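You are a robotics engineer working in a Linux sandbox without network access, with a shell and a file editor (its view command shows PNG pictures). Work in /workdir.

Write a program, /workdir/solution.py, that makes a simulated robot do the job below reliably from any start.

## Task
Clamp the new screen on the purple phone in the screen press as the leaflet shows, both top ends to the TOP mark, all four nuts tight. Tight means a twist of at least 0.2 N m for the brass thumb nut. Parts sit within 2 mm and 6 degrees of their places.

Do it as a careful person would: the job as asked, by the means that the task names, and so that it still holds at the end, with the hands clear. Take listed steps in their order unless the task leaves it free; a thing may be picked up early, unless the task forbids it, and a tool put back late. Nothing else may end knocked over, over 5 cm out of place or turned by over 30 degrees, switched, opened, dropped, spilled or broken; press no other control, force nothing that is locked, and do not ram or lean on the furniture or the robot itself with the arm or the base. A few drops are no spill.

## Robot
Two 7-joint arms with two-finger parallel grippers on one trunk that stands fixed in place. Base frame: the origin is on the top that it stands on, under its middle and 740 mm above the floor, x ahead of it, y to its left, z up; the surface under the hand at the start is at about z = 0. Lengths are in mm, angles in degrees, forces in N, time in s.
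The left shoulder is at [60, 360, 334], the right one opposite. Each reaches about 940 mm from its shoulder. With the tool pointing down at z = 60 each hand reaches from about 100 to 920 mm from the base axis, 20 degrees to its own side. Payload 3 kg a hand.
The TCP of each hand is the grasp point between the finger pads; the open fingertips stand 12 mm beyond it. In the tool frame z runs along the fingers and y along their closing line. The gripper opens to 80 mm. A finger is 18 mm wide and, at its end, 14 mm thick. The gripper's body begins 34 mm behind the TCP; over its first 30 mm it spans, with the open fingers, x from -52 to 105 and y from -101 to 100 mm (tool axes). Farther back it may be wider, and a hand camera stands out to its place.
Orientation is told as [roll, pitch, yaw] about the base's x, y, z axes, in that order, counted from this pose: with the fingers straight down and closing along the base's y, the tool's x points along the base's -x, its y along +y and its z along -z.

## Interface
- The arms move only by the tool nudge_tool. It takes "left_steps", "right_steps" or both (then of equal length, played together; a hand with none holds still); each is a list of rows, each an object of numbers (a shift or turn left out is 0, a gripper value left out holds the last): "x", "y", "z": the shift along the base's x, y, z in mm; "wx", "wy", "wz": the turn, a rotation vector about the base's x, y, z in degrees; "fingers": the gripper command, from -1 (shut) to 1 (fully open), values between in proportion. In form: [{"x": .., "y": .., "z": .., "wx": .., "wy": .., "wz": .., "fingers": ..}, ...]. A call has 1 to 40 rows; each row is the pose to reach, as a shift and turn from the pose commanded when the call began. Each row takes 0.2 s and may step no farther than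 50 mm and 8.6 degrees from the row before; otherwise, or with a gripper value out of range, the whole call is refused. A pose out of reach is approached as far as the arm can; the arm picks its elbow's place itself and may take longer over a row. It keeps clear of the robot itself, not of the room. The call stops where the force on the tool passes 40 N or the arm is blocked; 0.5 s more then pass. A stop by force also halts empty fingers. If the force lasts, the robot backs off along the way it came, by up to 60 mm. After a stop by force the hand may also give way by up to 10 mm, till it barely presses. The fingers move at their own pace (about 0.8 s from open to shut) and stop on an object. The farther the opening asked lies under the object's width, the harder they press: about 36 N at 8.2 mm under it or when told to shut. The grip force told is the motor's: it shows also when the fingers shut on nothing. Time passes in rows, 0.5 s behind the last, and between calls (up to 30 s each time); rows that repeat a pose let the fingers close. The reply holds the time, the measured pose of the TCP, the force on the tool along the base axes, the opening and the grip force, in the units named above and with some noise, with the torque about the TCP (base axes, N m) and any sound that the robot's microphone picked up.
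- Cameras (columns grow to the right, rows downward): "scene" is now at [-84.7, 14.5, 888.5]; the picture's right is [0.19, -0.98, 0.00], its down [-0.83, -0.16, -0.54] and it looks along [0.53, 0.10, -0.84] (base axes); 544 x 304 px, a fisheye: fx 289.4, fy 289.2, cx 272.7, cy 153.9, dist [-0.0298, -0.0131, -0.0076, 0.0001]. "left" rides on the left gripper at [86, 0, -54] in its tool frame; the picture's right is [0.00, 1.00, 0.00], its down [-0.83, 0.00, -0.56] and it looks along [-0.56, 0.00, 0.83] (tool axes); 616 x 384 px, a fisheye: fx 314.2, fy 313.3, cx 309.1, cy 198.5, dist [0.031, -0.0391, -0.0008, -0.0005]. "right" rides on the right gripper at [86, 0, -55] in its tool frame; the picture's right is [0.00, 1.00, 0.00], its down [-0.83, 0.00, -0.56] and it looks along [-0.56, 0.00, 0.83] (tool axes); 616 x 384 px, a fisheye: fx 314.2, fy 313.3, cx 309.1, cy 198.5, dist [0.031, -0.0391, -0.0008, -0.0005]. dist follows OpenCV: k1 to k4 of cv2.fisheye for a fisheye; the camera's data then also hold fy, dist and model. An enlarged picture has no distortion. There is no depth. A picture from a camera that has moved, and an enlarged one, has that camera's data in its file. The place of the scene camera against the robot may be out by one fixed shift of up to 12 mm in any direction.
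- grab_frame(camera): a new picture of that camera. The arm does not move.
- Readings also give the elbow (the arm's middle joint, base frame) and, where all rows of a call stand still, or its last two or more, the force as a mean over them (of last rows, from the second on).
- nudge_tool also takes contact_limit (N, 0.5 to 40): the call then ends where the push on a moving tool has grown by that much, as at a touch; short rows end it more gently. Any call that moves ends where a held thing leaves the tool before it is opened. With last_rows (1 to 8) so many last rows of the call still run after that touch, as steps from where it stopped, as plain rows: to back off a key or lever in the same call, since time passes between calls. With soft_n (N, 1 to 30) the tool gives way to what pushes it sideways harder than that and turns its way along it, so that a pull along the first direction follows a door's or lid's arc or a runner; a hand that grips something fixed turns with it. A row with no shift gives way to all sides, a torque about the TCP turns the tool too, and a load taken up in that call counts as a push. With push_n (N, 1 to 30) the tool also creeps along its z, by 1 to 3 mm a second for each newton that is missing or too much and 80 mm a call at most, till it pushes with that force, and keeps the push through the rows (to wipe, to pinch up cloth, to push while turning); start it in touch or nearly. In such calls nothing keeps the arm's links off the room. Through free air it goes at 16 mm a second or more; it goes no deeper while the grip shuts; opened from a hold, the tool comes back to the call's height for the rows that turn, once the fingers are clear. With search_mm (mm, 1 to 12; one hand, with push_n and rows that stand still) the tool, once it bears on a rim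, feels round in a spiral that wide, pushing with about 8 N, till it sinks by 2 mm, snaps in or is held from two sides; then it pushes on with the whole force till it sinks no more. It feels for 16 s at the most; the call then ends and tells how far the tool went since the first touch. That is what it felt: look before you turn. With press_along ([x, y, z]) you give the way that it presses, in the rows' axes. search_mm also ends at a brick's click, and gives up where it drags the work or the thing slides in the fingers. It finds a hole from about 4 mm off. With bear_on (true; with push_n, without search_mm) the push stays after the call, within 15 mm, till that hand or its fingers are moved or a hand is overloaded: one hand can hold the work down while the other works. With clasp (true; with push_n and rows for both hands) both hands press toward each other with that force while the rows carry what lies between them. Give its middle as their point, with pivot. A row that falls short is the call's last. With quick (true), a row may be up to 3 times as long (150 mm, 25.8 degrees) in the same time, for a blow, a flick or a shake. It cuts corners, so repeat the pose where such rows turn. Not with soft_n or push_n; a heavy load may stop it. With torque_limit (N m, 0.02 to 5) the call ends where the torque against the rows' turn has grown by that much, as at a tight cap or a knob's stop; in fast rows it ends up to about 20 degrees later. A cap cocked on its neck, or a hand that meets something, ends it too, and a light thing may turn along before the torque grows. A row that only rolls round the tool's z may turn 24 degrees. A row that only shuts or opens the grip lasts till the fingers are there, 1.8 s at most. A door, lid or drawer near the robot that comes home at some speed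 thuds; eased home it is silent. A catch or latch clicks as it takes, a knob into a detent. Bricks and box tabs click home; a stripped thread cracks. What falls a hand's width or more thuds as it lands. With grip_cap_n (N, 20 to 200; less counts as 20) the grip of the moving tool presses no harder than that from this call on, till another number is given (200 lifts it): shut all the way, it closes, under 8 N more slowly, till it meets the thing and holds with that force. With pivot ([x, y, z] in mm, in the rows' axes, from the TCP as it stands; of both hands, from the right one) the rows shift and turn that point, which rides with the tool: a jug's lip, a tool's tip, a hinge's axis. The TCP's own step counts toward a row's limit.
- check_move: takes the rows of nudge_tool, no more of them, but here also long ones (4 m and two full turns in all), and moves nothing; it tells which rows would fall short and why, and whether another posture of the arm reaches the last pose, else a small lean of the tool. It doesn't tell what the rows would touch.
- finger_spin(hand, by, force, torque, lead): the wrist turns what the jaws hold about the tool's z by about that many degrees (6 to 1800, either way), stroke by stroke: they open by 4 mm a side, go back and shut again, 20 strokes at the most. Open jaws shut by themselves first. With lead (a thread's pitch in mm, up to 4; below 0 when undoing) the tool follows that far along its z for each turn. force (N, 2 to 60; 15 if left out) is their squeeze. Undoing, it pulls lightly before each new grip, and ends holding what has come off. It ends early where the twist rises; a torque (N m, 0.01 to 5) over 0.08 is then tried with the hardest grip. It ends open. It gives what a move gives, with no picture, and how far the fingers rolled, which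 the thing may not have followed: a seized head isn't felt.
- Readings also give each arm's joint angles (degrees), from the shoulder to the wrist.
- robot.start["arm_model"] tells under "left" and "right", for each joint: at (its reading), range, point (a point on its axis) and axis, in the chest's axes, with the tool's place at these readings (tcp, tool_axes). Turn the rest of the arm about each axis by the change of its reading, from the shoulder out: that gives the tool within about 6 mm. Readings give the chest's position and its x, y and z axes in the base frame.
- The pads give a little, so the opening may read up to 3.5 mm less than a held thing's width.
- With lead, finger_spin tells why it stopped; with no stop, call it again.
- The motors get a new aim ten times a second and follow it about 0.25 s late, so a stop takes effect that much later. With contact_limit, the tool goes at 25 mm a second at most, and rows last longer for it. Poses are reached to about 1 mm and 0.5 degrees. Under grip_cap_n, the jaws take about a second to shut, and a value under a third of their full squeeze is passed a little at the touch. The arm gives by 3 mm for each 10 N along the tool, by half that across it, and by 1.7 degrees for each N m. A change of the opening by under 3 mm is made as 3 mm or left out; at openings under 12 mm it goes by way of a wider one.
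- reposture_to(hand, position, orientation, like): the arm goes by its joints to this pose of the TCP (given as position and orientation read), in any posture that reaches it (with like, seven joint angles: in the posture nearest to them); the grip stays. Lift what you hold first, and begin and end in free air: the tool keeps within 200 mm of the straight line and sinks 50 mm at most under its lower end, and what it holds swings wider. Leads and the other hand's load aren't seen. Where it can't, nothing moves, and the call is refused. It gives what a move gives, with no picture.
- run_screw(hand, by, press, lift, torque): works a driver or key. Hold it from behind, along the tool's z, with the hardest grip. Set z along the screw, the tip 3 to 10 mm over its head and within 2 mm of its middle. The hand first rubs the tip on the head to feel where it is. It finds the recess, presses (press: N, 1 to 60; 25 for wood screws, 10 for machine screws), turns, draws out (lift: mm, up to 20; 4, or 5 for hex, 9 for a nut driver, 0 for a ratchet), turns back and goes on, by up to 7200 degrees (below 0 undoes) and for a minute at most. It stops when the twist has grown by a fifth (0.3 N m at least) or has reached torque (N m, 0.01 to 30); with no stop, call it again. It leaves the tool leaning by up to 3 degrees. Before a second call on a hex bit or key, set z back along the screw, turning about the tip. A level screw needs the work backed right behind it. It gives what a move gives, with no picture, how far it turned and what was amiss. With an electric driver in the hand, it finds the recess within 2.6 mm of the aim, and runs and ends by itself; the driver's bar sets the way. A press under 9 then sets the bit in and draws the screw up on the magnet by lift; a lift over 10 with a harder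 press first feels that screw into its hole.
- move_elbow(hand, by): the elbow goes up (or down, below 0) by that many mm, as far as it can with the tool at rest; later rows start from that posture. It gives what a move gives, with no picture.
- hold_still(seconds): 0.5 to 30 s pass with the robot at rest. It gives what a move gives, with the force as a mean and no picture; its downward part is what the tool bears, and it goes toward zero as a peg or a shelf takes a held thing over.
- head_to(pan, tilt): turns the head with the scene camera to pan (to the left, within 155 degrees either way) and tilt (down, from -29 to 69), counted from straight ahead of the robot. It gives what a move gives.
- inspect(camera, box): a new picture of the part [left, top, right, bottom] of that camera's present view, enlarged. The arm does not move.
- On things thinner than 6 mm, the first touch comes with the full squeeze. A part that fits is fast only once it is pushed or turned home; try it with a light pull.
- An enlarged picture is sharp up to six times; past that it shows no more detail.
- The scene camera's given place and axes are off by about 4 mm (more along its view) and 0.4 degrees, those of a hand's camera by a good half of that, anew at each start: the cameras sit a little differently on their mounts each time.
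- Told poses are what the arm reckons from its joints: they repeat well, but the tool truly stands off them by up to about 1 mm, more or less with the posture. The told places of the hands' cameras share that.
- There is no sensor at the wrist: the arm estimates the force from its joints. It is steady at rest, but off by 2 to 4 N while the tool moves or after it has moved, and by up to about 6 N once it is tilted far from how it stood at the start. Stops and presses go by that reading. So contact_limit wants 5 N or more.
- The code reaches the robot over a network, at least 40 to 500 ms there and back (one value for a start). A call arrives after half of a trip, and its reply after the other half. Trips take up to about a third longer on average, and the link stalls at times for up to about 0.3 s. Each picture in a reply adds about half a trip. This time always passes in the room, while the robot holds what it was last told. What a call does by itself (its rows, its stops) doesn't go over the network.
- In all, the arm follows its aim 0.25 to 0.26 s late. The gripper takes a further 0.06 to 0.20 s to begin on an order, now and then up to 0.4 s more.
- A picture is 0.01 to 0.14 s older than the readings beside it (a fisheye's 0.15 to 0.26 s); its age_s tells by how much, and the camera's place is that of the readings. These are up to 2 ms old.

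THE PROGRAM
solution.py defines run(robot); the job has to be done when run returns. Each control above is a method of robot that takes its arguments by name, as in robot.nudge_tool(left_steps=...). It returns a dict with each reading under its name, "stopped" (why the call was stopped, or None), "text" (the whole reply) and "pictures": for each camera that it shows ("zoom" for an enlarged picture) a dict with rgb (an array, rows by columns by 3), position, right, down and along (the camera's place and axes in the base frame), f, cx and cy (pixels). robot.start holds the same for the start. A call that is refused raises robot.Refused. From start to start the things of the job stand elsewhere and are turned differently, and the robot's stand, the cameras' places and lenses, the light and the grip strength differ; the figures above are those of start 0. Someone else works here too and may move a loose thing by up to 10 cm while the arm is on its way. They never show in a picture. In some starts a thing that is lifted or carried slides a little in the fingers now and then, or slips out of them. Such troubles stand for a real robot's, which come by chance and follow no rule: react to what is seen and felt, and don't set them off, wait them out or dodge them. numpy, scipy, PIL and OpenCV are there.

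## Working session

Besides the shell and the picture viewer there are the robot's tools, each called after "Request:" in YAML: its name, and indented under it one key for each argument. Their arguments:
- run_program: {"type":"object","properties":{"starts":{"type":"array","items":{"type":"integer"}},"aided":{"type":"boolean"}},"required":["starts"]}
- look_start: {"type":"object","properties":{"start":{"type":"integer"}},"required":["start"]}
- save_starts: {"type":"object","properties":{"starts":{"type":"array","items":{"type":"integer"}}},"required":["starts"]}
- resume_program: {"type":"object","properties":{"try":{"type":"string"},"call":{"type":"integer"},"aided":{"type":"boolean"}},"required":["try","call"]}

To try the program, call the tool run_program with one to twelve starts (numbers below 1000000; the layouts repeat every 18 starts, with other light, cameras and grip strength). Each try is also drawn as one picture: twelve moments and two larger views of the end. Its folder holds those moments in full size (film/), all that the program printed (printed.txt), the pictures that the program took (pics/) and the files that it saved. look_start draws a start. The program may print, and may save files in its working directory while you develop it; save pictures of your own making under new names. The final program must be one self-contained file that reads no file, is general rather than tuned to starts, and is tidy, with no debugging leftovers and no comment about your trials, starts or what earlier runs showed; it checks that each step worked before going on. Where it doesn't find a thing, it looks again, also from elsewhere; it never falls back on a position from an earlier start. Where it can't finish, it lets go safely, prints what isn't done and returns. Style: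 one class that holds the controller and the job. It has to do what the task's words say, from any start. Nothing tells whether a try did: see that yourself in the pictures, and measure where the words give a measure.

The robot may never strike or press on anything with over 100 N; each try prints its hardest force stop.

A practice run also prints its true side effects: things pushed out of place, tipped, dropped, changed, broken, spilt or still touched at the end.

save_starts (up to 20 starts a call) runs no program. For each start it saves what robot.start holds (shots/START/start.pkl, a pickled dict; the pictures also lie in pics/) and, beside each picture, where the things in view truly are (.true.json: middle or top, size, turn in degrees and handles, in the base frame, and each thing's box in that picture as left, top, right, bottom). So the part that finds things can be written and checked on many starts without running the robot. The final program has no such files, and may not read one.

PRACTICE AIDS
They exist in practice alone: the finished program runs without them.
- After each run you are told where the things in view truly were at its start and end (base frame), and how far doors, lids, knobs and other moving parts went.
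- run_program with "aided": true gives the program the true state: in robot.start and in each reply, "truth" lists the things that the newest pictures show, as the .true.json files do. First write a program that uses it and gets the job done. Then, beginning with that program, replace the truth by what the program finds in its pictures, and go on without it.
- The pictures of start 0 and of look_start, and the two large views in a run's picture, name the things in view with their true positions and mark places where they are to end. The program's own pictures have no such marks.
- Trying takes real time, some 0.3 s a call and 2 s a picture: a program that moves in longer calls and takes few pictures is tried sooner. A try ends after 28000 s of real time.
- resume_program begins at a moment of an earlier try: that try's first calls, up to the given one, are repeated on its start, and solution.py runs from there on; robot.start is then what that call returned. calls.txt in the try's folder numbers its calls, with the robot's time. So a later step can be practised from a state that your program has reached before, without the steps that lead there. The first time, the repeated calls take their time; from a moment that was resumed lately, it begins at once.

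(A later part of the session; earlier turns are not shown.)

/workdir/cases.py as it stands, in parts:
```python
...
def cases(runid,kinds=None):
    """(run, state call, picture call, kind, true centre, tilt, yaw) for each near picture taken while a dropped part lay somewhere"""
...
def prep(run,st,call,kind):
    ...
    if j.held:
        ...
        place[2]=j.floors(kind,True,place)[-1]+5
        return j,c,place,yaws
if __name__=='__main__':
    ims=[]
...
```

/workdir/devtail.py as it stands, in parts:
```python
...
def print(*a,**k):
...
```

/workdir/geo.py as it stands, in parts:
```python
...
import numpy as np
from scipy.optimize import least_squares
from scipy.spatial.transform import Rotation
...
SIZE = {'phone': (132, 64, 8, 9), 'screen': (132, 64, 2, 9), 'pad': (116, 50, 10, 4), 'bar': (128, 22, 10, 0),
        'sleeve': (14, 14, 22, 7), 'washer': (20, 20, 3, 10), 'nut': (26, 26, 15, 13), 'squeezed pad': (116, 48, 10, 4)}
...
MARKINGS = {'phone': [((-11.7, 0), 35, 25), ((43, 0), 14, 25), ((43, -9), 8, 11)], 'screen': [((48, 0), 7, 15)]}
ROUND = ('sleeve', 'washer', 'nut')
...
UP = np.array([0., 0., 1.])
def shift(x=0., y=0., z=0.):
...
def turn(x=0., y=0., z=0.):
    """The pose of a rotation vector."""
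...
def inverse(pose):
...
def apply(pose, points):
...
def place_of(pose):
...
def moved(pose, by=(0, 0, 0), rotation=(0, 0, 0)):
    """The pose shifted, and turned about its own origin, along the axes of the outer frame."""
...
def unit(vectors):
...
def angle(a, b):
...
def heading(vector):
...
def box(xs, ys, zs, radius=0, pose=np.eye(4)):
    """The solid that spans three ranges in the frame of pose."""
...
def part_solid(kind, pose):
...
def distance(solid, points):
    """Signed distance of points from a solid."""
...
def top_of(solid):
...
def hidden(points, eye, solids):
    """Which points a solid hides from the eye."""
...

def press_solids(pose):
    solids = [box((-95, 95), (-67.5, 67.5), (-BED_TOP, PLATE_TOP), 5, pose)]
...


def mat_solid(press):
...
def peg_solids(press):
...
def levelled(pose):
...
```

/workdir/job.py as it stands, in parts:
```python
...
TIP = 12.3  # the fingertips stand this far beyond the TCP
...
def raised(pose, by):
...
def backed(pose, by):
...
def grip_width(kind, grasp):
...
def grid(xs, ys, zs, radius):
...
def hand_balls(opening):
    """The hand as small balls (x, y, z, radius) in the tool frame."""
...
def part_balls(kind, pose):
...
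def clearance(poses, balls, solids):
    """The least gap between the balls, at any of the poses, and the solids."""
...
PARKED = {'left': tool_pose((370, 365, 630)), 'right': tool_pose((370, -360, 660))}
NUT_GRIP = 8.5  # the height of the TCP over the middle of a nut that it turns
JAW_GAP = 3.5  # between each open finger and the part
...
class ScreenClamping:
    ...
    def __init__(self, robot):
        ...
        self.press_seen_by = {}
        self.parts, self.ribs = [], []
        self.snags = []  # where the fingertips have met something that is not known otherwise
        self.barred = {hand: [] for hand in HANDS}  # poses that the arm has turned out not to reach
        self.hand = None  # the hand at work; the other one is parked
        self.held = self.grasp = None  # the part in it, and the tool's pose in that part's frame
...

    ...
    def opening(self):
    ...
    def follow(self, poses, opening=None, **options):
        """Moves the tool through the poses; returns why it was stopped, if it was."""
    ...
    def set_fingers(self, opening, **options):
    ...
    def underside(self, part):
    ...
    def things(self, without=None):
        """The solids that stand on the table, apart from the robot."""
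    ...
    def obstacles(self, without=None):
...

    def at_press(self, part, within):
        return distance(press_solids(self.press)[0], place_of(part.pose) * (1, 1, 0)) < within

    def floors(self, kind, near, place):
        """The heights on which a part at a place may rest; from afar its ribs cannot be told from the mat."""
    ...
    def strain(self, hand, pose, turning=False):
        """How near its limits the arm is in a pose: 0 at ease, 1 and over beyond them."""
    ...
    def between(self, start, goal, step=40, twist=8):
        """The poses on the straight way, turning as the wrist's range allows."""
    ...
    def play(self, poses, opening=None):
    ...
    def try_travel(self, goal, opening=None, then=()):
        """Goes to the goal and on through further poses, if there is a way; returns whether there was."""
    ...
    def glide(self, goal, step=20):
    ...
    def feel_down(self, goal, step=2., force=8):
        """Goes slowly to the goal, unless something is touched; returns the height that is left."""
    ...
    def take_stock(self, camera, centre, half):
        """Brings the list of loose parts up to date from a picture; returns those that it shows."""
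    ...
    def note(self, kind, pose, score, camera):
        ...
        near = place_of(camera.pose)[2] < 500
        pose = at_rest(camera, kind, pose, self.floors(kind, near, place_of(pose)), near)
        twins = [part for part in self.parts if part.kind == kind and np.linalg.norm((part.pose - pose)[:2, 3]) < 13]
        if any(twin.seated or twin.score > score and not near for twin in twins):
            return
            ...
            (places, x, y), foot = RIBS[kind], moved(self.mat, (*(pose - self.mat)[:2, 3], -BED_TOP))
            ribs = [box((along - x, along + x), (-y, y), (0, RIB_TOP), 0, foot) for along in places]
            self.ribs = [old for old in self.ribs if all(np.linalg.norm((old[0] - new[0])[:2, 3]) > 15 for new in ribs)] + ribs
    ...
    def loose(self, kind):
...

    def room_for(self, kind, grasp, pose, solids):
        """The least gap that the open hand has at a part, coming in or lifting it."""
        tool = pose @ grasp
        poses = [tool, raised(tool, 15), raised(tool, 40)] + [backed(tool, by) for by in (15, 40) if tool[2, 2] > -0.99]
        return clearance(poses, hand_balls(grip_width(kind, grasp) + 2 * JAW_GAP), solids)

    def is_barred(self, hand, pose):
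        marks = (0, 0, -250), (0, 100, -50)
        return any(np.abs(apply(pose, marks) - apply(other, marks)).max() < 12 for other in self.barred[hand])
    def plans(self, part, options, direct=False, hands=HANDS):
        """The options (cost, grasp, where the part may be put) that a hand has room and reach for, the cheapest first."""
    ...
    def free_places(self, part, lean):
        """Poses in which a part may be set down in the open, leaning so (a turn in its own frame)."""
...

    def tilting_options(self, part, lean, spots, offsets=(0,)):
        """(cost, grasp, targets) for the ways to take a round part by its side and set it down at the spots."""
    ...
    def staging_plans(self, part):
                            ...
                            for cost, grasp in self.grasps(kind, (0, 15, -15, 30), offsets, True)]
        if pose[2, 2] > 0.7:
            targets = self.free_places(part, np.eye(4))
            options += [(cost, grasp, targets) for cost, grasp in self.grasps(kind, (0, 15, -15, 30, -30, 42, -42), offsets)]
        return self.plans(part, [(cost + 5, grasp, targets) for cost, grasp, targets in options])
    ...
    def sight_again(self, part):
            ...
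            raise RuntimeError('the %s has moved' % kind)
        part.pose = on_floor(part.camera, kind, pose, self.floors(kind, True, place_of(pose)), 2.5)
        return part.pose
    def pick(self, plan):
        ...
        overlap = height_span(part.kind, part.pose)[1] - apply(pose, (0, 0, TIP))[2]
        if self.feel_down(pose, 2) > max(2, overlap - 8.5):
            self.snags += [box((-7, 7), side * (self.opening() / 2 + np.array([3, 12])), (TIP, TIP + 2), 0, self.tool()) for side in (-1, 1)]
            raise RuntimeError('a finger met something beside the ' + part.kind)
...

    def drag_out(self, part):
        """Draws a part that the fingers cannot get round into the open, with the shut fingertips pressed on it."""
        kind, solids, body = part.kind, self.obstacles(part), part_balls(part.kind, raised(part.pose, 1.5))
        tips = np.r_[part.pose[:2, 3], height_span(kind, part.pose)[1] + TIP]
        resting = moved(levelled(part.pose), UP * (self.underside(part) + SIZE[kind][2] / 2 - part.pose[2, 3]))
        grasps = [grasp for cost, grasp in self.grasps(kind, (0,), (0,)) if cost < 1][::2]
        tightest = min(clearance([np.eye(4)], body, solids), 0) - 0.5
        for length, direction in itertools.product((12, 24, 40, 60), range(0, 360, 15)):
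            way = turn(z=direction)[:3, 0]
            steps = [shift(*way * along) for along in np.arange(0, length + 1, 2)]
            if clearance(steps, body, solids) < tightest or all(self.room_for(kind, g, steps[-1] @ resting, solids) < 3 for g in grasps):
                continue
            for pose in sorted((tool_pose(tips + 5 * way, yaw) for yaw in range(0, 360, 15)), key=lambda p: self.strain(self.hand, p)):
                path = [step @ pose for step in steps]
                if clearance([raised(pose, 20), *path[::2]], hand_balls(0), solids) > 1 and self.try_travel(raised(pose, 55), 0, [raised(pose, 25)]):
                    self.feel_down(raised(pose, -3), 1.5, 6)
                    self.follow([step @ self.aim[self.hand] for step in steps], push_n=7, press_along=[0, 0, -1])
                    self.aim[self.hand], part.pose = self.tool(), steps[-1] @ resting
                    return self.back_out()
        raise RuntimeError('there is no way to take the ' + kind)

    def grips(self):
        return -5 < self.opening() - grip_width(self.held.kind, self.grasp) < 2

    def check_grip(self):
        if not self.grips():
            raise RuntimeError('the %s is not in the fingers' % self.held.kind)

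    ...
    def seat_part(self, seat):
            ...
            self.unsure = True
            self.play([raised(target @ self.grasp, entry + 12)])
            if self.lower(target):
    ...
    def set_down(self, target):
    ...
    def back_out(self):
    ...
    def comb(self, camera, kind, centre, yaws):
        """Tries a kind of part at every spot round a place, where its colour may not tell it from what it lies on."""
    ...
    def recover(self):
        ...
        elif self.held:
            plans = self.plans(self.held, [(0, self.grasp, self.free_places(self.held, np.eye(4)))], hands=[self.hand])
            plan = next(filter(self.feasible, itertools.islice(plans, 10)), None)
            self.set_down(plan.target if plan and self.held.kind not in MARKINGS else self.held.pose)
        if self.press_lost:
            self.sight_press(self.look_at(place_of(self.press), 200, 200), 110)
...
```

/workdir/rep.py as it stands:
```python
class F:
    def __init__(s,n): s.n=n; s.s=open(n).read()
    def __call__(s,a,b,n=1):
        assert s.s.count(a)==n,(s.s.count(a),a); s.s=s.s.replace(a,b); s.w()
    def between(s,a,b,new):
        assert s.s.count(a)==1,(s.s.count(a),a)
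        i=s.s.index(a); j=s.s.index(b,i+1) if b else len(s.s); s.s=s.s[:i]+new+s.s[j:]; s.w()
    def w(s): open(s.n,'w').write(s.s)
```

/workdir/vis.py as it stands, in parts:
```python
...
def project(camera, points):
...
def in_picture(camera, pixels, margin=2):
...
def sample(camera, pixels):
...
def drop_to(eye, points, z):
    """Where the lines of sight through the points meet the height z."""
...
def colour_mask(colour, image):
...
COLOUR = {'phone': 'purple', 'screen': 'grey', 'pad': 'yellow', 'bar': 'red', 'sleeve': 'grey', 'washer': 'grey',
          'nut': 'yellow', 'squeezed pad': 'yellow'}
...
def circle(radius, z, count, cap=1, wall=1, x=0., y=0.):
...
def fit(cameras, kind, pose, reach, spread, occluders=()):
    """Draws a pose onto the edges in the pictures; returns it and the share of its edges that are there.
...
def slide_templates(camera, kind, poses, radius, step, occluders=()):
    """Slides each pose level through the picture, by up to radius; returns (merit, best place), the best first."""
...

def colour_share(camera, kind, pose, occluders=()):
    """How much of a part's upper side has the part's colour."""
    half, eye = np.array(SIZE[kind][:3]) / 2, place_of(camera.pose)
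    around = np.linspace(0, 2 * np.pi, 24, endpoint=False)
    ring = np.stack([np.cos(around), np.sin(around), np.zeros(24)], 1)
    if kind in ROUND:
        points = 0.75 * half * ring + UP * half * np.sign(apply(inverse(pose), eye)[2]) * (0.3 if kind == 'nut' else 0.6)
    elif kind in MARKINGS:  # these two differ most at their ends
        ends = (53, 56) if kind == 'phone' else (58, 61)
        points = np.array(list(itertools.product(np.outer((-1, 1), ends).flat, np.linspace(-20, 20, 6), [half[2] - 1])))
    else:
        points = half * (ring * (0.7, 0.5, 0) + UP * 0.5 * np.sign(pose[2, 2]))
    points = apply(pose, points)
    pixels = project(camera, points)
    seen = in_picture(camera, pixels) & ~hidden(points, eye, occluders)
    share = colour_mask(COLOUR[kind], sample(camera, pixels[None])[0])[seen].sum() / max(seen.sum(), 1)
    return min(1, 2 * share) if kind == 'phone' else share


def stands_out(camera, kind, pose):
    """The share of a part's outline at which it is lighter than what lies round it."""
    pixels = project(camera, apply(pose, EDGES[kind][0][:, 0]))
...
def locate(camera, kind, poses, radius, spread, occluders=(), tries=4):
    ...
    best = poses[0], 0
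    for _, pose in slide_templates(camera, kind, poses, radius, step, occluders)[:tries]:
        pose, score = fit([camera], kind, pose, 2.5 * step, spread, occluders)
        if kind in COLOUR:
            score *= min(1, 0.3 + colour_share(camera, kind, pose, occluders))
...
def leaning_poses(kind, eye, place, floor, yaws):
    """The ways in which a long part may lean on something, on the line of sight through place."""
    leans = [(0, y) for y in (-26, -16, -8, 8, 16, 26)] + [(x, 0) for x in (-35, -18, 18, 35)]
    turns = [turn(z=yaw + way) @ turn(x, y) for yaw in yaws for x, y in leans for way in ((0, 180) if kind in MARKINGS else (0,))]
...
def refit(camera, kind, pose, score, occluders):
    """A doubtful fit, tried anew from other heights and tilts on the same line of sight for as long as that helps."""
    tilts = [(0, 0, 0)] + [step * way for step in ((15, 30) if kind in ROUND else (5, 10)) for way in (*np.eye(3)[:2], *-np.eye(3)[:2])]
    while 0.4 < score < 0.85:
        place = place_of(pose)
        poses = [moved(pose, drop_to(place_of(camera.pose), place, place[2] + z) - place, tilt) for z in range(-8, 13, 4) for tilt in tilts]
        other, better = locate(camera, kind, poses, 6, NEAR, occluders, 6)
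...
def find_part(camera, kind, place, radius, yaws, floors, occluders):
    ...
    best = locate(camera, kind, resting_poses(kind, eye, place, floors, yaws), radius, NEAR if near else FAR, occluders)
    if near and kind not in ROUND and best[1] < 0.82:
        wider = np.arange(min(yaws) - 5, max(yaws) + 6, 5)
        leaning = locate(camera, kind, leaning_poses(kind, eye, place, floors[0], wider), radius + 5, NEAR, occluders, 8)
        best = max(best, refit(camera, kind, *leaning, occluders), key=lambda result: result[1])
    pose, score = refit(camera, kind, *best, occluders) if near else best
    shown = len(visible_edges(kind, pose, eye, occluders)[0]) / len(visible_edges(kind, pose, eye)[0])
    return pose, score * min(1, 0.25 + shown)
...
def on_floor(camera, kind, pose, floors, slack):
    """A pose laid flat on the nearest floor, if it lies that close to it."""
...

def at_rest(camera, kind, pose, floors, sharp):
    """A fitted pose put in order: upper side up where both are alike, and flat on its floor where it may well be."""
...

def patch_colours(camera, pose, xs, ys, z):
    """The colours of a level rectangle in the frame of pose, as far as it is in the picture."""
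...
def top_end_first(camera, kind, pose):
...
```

View /workdir/v/a.png

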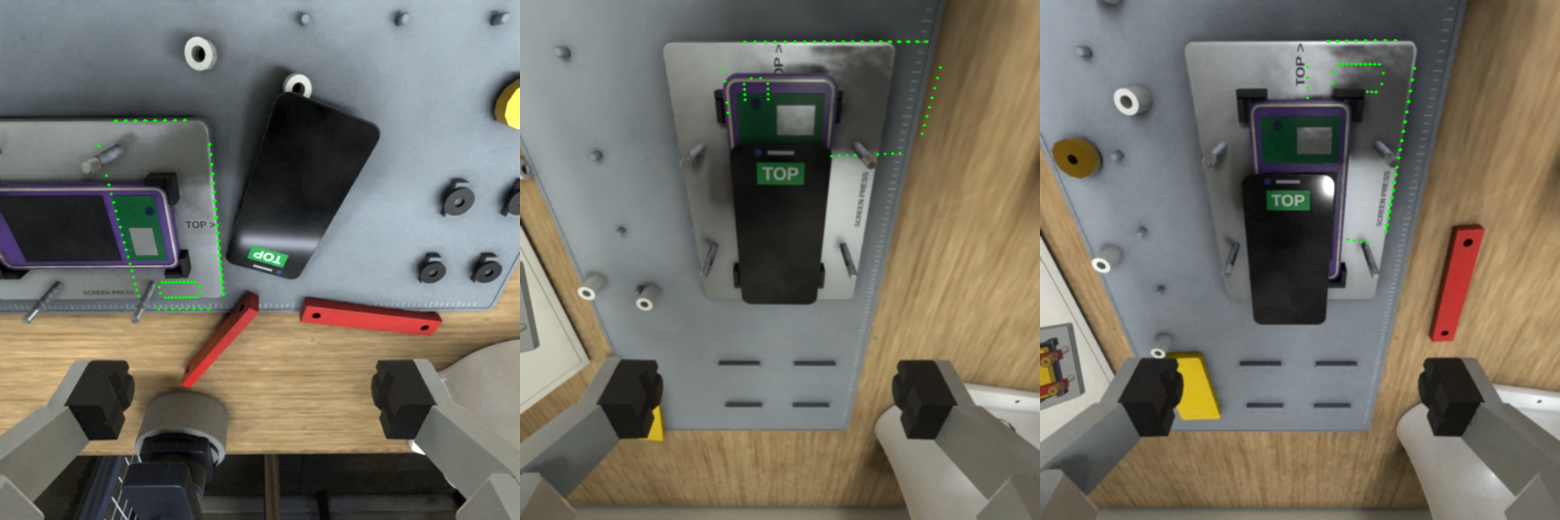

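```bash
cd /workdir && cat > e_e.py <<'E'
from rep import F
g=F('geo.py')
g("from scipy.optimize import least_squares","from scipy.optimize import least_squares, linprog")
g('''def press_solids(pose):''','''def settled(kind, pose, solids):
    """A flat part as it would lie on the solids that are under it."""
    half = np.array(SIZE[kind][:3]) / 2
    spots = apply(pose, list(itertools.product(*[np.linspace(1 - s, s - 1, int(s)) for s in half[:2]], [0])))
    spots = spots[distance(part_solid(kind, pose), spots) < -0.9]
    heights = np.zeros(len(spots))
    for solid in solids:
        under = (distance(solid, spots * (1, 1, 0) + UP * solid[0][2, 3]) < 0) & (spots[:, 2] + 8 > top_of(solid))
        heights = np.maximum(heights, under * top_of(solid))
    height, *slope = linprog((1, 0, 0), -np.c_[np.ones(len(spots)), spots[:, :2] - pose[:2, 3]], -heights, bounds=(None, None)).x
    normal = unit(UP - np.r_[slope, 0])
    return moved(pose, UP * (height + half[2] / normal[2] - pose[2, 3]), np.degrees(np.cross(pose[:3, 2], normal)))


def press_solids(pose):''')
v=F('vis.py')
v.between("def colour_share(","def stands_out(",'''def colour_share(camera, kind, pose, occluders=()):
    """How much of a part's upper side has the part's colours."""
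    def share(colour, points, otherwise=0):
        points = apply(pose, list(points))
        pixels = project(camera, points)
        seen = in_picture(camera, pixels) & ~hidden(points, eye, occluders)
        return colour_mask(colour, sample(camera, pixels[None])[0])[seen].mean() if seen.any() else otherwise

    half, eye = np.array(SIZE[kind][:3]) / 2, place_of(camera.pose)
    ring = circle(1, 0, 24)[:, 0]
    if kind in ROUND:
        return share(COLOUR[kind], half * (0.75 * ring + UP * np.sign(apply(inverse(pose), eye)[2]) * (0.3 if kind == 'nut' else 0.6)))
    if kind == 'phone':
        return min(1, 2 * share('purple', itertools.product((-56, -53, 53, 56), np.linspace(-20, 20, 6), [3])))
    if kind == 'screen':
        label = share('green', itertools.product((43, 48, 53), np.linspace(-13, 13, 7), [1]), 1)
        return min(1, 4 * label) * share('grey', itertools.product((-61, -58, 58, 61), np.linspace(-20, 20, 6), [0]))
    return share(COLOUR[kind], half * (ring * (0.7, 0.5, 0) + UP * 0.5 * np.sign(pose[2, 2])))


''')
v('''    for _, pose in slide_templates(camera, kind, poses, radius, step, occluders)[:tries]:
        pose, score = fit([camera], kind, pose, 2.5 * step, spread, occluders)
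''','''    for _, pose in slide_templates(camera, kind, poses, radius, step, occluders)[:tries]:
        pose, score = fit([camera], kind, top_end_first(camera, kind, pose), 2.5 * step, spread, occluders)
''')
v('''    """A doubtful fit, tried anew from other heights and tilts on the same line of sight for as long as that helps."""
    tilts = [(0, 0, 0)] + [step * way for step in ((15, 30) if kind in ROUND else (5, 10)) for way in (*np.eye(3)[:2], *-np.eye(3)[:2])]
    while 0.4 < score < 0.85:
        place = place_of(pose)
''','''    """A doubtful fit of a long part, tried anew from other heights and tilts for as long as that helps."""
    while 0.4 < score < 0.88:
        place, tilts = place_of(pose), [np.zeros(3)] + [by * axis for by in (-12, -5, 5, 12) for axis in pose[:3, :2].T]
''')
v('''        best = max(best, refit(camera, kind, *leaning, occluders), key=lambda result: result[1])
    pose, score = refit(camera, kind, *best, occluders) if near else best
''','''        best = max((refit(camera, kind, *start, occluders) for start in (best, leaning)), key=lambda result: result[1])
    pose, score = best
''')
v("if near and kind not in ROUND and best[1] < 0.82:","if near and kind not in ROUND and best[1] < 0.88:")
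v("[(x, 0) for x in (-35, -18, 18, 35)]","[(x, 0) for x in (-48, -34, -18, 18, 34, 48)]")
v.between("def at_rest(","def patch_colours(",'''def at_rest(camera, kind, pose, floors, solids):
    """A pose from a hand's camera, put down on the solids or the floors where it lies close to that."""
    if kind not in ROUND and pose[2, 2] > 0.85:
        propped = pose
        for _ in range(2):
            propped = settled(kind, moved(propped, drop_to(place_of(camera.pose), place_of(pose), propped[2, 3]) - place_of(propped)), solids)
        if angle(propped[:3, 2], UP) > 1 and angle(propped[:3, 2], pose[:3, 2]) < 4 and abs(propped - pose)[2, 3] < 6:
            return propped
    return on_floor(camera, kind, pose, floors, 2.5)


def in_order(camera, kind, pose, sharp):
    """A fitted pose with its upper side up where both are alike, and its top end first."""
    if pose[2, 2] < 0 and (kind != 'nut' or not sharp):
        pose = pose @ turn(x=180)
    if kind in ROUND:
        tilt = angle(pose[:3, 2], UP)
        pose = shift(*pose[:3, 3]) @ turn(z=heading(pose[:3, 2])) @ turn(y=tilt * (tilt > 4))
    return top_end_first(camera, kind, pose)


''')
j=F('job.py')
j('''        pose = at_rest(camera, kind, pose, self.floors(kind, near, place_of(pose)), near)
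        twins = [part for part in self.parts if part.kind == kind and np.linalg.norm((part.pose - pose)[:2, 3]) < 13]
''','''        pose, floors = in_order(camera, kind, pose, near), self.floors(kind, near, place_of(pose))
        pose = at_rest(camera, kind, pose, floors, self.supports(kind)) if near else on_floor(camera, kind, pose, floors, 25)
        twins = [part for part in self.parts if part.kind == kind and np.linalg.norm((part.pose - pose)[:2, 3]) < 13]
''')
j('''            ribs = [box((along''','''            self.laid_out[kind] = pose
            ribs = [box((along''')
j('''        self.parts, self.ribs = [], []
''','''        self.parts, self.ribs = [], []
        self.laid_out = {}  # where a kind of part has lain on its ribs
        self.dragged = []  # the ways in which the part that is wanted has been drawn so far
''')
j('''    def at_press(''','''    def supports(self, kind):
        """The solids that a part may have come to lie on."""
        others = [part_solid(part.kind, part.pose) for part in self.parts if part.seated or part.kind != kind and part.pose[2, 2] > 0.99]
        return press_solids(self.press) + others + self.ribs + [mat_solid(self.mat), *peg_solids(self.mat)]

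    def at_press(''')
j("part.pose = on_floor(part.camera, kind, pose, self.floors(kind, True, place_of(pose)), 2.5)","part.pose = at_rest(part.camera, kind, pose, self.floors(kind, True, place_of(pose)), self.supports(kind))")
j.between("    def room_for(","    def is_barred(",'''    def room_for(self, kind, grasp, pose, solids):
        """The least gap that the hand has at a part, coming in open, shutting on it or lifting it."""
        tool, width = pose @ grasp, grip_width(kind, grasp)
        poses = [tool, raised(tool, 15), raised(tool, 40)] + [backed(tool, by) for by in (15, 40) if tool[2, 2] > -0.99]
        pads = grid(np.linspace(-9, 9, 5), (2 - width / 2, width / 2 - 2), [TIP], -0.5)
        return min(clearance(poses, hand_balls(width + 2 * JAW_GAP), solids), clearance([tool], pads, solids))

''')
j('''        if pose[2, 2] > 0.7:
            targets = self.free_places(part, np.eye(4))
''','''        if pose[2, 2] > 0.7:
            targets = self.resting_places(part)
''')
j('''    def tilting_options(''','''    def resting_places(self, part):
        """Poses in which a part may be laid flat and taken up again; a phone or a screen goes back on its ribs."""
        kind, solids, home = part.kind, self.obstacles(part), self.laid_out.get(part.kind)
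        plain = [grasp for cost, grasp in self.grasps(kind, (0,), (0,)) if cost < 1][::2]
        places = [home] if kind in MARKINGS and home is not None else []
        places = [home for home in places if clearance([home], part_balls(kind, np.eye(4)), self.things(part)) > 5]
        return [pose for pose in places + self.free_places(part, np.eye(4)) if np.linalg.norm((pose - part.pose)[:2, 3]) > 20
                and any(self.room_for(kind, grasp, pose, solids) > 0.4 for grasp in plain)]

    def tilting_options(''')
j('''        if self.feel_down(pose, 2) > max(2, overlap - 8.5):
''','''        deeper = 1.5 * (part.kind in THIN and clearance([backed(pose, -1.5)], hand_balls(round(self.opening())), self.supports(part.kind)) < -0.3)
        if self.feel_down(backed(pose, -deeper), 2) - deeper > max(2, overlap - 8.5):
''')
j("        self.snags = []\n        self.set_fingers(0","        self.snags, self.dragged = [], []\n        self.set_fingers(0")
j("NUT_GRIP = 8.5","THIN = ('screen', 'washer')  # where these lie on a bare top, the fingertips feel down to it\nNUT_GRIP = 8.5")
j.between("    def drag_out(","    def grips(",'''    def drag_out(self, part):
        """Draws a part that the fingers cannot get round toward the open, with the shut fingertips pressed on it."""
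        kind, solids, body = part.kind, self.obstacles(part), part_balls(part.kind, raised(part.pose, 1.5))
        flat = moved(levelled(part.pose), UP * (self.underside(part) + SIZE[kind][2] / 2 + 3 - part.pose[2, 3]))
        grasps = [grasp for cost, grasp in self.grasps(kind, (0,), (0,)) if cost == 0][:12:2]

        def merit(way):
            room = max(self.room_for(kind, grasp, moved(flat, way), solids) for grasp in grasps)
            jam = min(clearance([shift(*way * share) for share in np.linspace(0.1, 1, 10)], body, solids), 0)
            return min(room, 4) + 2 * jam - np.linalg.norm(way) / 30 - 6 * sum(angle(way, old) < 40 for old in self.dragged)

        ways = [turn(z=direction)[:3, 0] * length for direction in range(0, 360, 15) for length in (14, 28, 50)]
        for way, along in itertools.product(sorted(ways, key=merit, reverse=True), (0,) if kind in ROUND else (0, 40, -40)):
            spot = apply(part.pose, (along, 0, 0)) + 5 * unit(way)
            spot[2] = (body[:, 2] + body[:, 3])[np.linalg.norm((body[:, :3] - spot)[:, :2], axis=1) < 14].max() - 1.5 + TIP
            steps = [shift(*way * share) for share in np.linspace(0, 1, int(np.linalg.norm(way) / 2))]
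            for pose in sorted((tool_pose(spot, yaw) for yaw in range(0, 360, 15)), key=lambda pose: self.strain(self.hand, pose))[:18]:
                path = [raised(pose, 20)] + [step @ pose for step in steps[::3]]
                if clearance(path, hand_balls(0), solids) > 1 and self.try_travel(raised(pose, 55), 0, [raised(pose, 22)]):
                    self.dragged.append(way)
                    self.feel_down(raised(pose, -8), 1.5, 6)
                    self.follow([step @ self.aim[self.hand] for step in steps], push_n=7, press_along=[0, 0, -1])
                    self.aim[self.hand], part.pose = self.tool(), moved(part.pose, way / 2)
                    return self.back_out()
        raise RuntimeError('there is no way to take the ' + kind)

''')
j("            self.play([raised(target @ self.grasp, entry + 12)])","            self.glide(raised(target @ self.grasp, entry + 12))")
j('''            plans = self.plans(self.held, [(0, self.grasp, self.free_places(self.held, np.eye(4)))], hands=[self.hand])
            plan = next(filter(self.feasible, itertools.islice(plans, 10)), None)
            self.set_down(plan.target if plan and self.held.kind not in MARKINGS else self.held.pose)
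''','''            plans = self.plans(self.held, [(0, self.grasp, self.resting_places(self.held))], hands=[self.hand])
            plan = next(filter(self.feasible, itertools.islice(plans, 10)), None)
            self.set_down(plan.target if plan else self.held.pose)
''')
j("        return [pose for pose in places + self.free_places(part, np.eye(4)) if np.linalg.norm((pose - part.pose)[:2, 3]) > 20\n                and any(self.room_for(kind, grasp, pose, solids) > 0.4 for grasp in plain)]",
"        return [pose for pose in places + self.free_places(part, np.eye(4))\n                if any(self.room_for(kind, grasp, pose, solids) > 0.4 for grasp in plain)]")
s=F('st.py')
s("    return j\ndef show","    for k,v in dict(laid_out={},dragged=[],misses=0).items():\n        if not hasattr(j,k): setattr(j,k,v)\n    return j\ndef show")
E
python e_e.py && cat > t39.py <<'E'
from cases import *
import sys
from multiprocessing import Pool
def one(a):
    run,st,pics,kind,T,line=a
    r=prep(run,st,pics[0],kind)
    if not r: return None
    j,c,place,yaws=r; t=time.process_time()
    j.parts=[p for p in j.parts if p.seated or p.kind==kind or p.kind!='washer']
    w=j.wanted; j.wanted=lambda k:w(k) if k==kind else 0
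    n0=len(j.loose(kind)); j.take_stock(c,place,190); how='stock' if len(j.loose(kind))>n0 else 'comb'; j.comb(c,kind,place,yaws)
    P=[p for p in j.loose(kind) if p.camera is c]
    out='%s:%d %s %s %.0fs'%(run.split('start')[1],line,kind,how,time.process_time()-t)
    for p in P:
        q=apply(inverse(j.press),place_of(p.pose)); tt=min(T,key=lambda t:np.linalg.norm(q-t[0]))
        out+=' | true %s t%d d%s t%.0f s%.2f'%(np.array(tt[0]).astype(int),tt[1],(q-tt[0]).round(1),angle(p.pose[:3,2],UP),p.score)
    return out if P else out+' NONE %s'%T
if __name__=='__main__':
    with Pool(2) as p:
        for o in p.imap(one,cases(sys.argv[1],sys.argv[2:])):
            if o: print(o,flush=True)
E
OMP_NUM_THREADS=1 OPENBLAS_NUM_THREADS=1 python t39.py 023
```

```text
0:84 phone stock 1s | true [-73 -12  12] t18 d[0.5 0.1 1.2] t20 s0.99
0:208 phone stock 1s | true [-138  107   -4] t9 d[-4.4  2.  -6.7] t9 s0.92
1:86 phone stock 1s | true [-43  -9  14] t8 d[ 1.2  0.2 -0.9] t9 s0.98
1:126 phone stock 2s | true [-30  -8  12] t7 d[ 0.7  0.3 -0.2] t8 s1.00
1:198 screen stock 1s | true [-147   28   -2] t3 d[ 0.6 -0.  -1. ] t3 s1.00
1:237 screen stock 1s | true [-130   26    4] t9 d[ 0.2 -0.4  0.2] t9 s1.00
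1:277 screen stock 1s | true [-123   25    2] t12 d[2.7 0.2 2.9] t9 s1.03
1:353 pad stock 0s | true [-35  17  16] t1 d[0.7 0.3 0.4] t1 s1.09
1:412 pad stock 0s | true [-53  22  16] t2 d[ 0.9 -0.   0.7] t2 s1.07
2:88 phone stock 1s | true [-112  -22    6] t14 d[ 0.8 -1.1  0.3] t14 s0.92
2:127 phone stock 2s | true [-85 -13  12] t18 d[ 1.4 -1.1 -0.7] t18 s0.97
2:205 screen stock 0s | true [-41   8  12] t3 d[ 0.4 -1.1  0.1] t3 s1.00
2:244 screen stock 0s | true [-41   8  12] t3 d[ 0.5 -0.6  0.1] t3 s1.01
2:282 screen stock 0s | true [-41  13  12] t3 d[ 0.3 -0.6 -0.1] t3 s0.99
2:321 screen stock 2s | true [-42   6  12] t2 d[ 1.4 -1.1 -0.3] t2 s0.82
2:415 screen stock 0s | true [-30  16  12] t2 d[ 0.6 -1.2 -0.4] t2 s0.99
2:453 screen stock 0s | true [-27  14  12] t2 d[ 0.4 -1.  -0.3] t2 s1.00
2:526 pad stock 1s | true [-75  72   2] t16 d[ 0.5 -0.5  0.5] t15 s0.99
2:575 pad comb 9s NONE [([-65.0, 41.0, 30.0], 39)]
3:89 phone comb 9s | true [-47  -8  14] t8 d[ 0.1  0.7 -0.3] t9 s1.01
3:130 phone stock 1s | true [-23  -3  12] t6 d[ 0.   1.3 -1.5] t7 s1.03
3:205 screen stock 2s | true [-83  11   8] t18 d[-0.5  2.2  0.3] t18 s1.01
3:271 screen comb 5s | true [111  13   6] t8 d[ 0.4  1.  -0.3] t9 s0.97
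3:310 screen comb 5s | true [87  9 10] t10 d[-0.   1.5  0.1] t11 s0.98
3:379 pad stock 0s | true [-123   54    8] t15 d[-0.5  2.6 -0.6] t15 s1.06
3:416 pad stock 1s | true [-101   43    8] t19 d[-2.6  3.  -4.4] t17 s1.03
5:93 phone comb 4s | true [-38  -8  14] t7 d[-0.9  0.4 -1.2] t9 s1.00
5:136 phone comb 4s | true [-29  -7  12] t7 d[-1.   0.5 -0. ] t8 s1.02
5:211 screen stock 0s | true [-49  10  12] t3 d[-1.9  0.5 -1.4] t3 s0.99
5:265 screen stock 1s | true [ -46 -150  -16] t0 d[-0.9  0.   0.5] t0 s1.04
8:81 phone stock 1s | true [-234  -41   -2] t0 d[ 0.4  0.7 -0.5] t0 s0.94
8:113 phone stock 1s | true [-138  -24    0] t3 d[-6.8 -0.3 -9.5] t0 s0.94
8:188 screen stock 1s | true [-156   28   -4] t3 d[0.4 0.5 0.6] t3 s1.01
8:232 screen comb 17s NONE [([-13.0, 3.0, 12.0], 2)]
8:800 screen comb 0s | true [-10   2  12] t2 d[-1.1 -0.5 -0.7] t2 s1.00
8:1008 screen stock 1s | true [-8  1 12] t2 d[  0.7  -1.  -12.7] t11 s0.88
8:1213 pad stock 0s | true [-143   74    0] t12 d[-2.1 -0.5  2.4] t3 s1.05
8:1261 pad stock 0s | true [-109   63    2] t10 d[-0.6 -0.8 -0.9] t10 s0.99
11:90 phone stock 2s | true [-57  -9  16] t9 d[ 1.  -0.1 -0.7] t11 s0.95
11:131 phone stock 2s | true [-53  -8  14] t9 d[ 1.  -0.6  0.6] t10 s0.96
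11:205 screen stock 1s | true [-154   29   -4] t3 d[ 0.1 -0.2  0.7] t3 s1.02
11:294 screen comb 21s NONE [([147.0, 13.0, -0.0], 10)]
11:357 screen comb 5s | true [93 -3  6] t16 d[0.9 0.6 0.3] t16 s1.02
11:443 pad stock 1s | true [-145   80    0] t10 d[-2.6  1.  -5.8] t3 s0.91
11:487 pad stock 0s | true [-41  21  16] t1 d[ 0.3 -0.   0.5] t2 s1.07
14:91 phone comb 9s | true [-49  -8  14] t8 d[0.4 0.5 0. ] t10 s0.98
14:132 phone comb 3s | true [-32  -4  12] t7 d[0.6 0.2 0. ] t8 s1.00
14:210 screen comb 22s NONE [([-36.0, 6.0, 12.0], 2)]
14:278 screen stock 2s | true [-37   1  12] t2 d[ 0.3 -0.3 -0.3] t2 s0.96
14:316 screen stock 3s | true [-22  -1  16] t3 d[ 35.9  -3.2 -23.6] t18 s0.83
14:375 screen stock 3s | true [ 0  0 14] t6 d[ 13.3  -4.6 -30.9] t13 s0.82
14:1569 screen comb 2s | true [-2  0 14] t5 d[ 0.3  0.  -1.8] t5 s0.98
14:1928 pad stock 1s | true [-49  27  29] t40 d[ 1.   0.8 -1. ] t39 s0.89
14:1993 pad stock 1s | true [-161  116   -8] t0 d[ 0.5  0.1 -0.5] t0 s0.97
14:2029 pad stock 1s | true [-45  25  27] t33 d[ 0.2  2.  -3.5] t19 s0.89
14:2070 pad stock 1s | true [-45  25  27] t33 d[ -0.6   2.5 -12. ] t11 s0.90
14:2109 pad stock 1s | true [-43  33  31] t46 d[ -5.    3.5 -36.5] t11 s0.91
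16:87 phone comb 9s | true [-48  -8  13] t8 d[0.9 0.5 0.8] t9 s0.99
16:184 phone stock 2s | true [ 44 -26  24] t44 d[ 0.8 -1.3 -1.6] t45 s0.83
17:82 phone stock 1s | true [-144  -25    0] t3 d[-6.2 -0.9 -9.5] t0 s0.95
17:123 phone stock 2s | true [-128  -21    4] t12 d[-4.2 -1.1 -7.7] t11 s0.93
17:200 screen comb 21s NONE [([-43.0, 9.0, 12.0], 3)]
17:284 screen comb 3s | true [-30   6  12] t2 d[ 0.6  0.7 -0.3] t2 s1.07
17:416 screen comb 1s | true [-27   6  12] t2 d[ 0.2  0.1 -0.3] t2 s0.99
17:509 pad stock 0s | true [-237  132   -8] t0 d[-0.1 -0.8 -0.5] t0 s1.07
17:549 pad stock 1s | true [-110   62    2] t10 d[ 0.8 -0.4 -0.9] t10 s0.98
```

```bash
cd /workdir && ls && wc -l geo.py vis.py job.py
```

```text
_res.py
ba.pkl
ba.py
ba2.py
bak
bak2
base.py
build.py
cal.pkl
cases.py
dev.py
devtail.py
dv.py
e1.py
e_a.py
e_b.py
e_c.py
e_d.py
e_e.py
exp.py
geo.py
job.py
main.py
mk.py
montage.py
pics
pv.py
rep.py
runs
shots
solution.py
st.py
start0
stats.py
stress.py
summ.py
t1.py
t10.py
t11.py
t12.pkl
t12.py
t13.py
t14.py
t15.py
t15_0.pkl
t15_1.pkl
t15b.py
t15c.py
t2.py
t20.py
t21.py
t22.py
t23.py
t24.py
t25.py
t26.py
t27.py
t28.py
t29.py
t3.py
t30.py
t31.py
t32.py
t33.py
t34.py
t35.py
t36.py
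t37.py
t38.py
t39.py
t4.out
t4.py
t5.py
t6.py
t7.py
t8.py
t9.py
tri.py
v
vis.py
  185 geo.py
  477 vis.py
 1071 job.py
 1733 total
```

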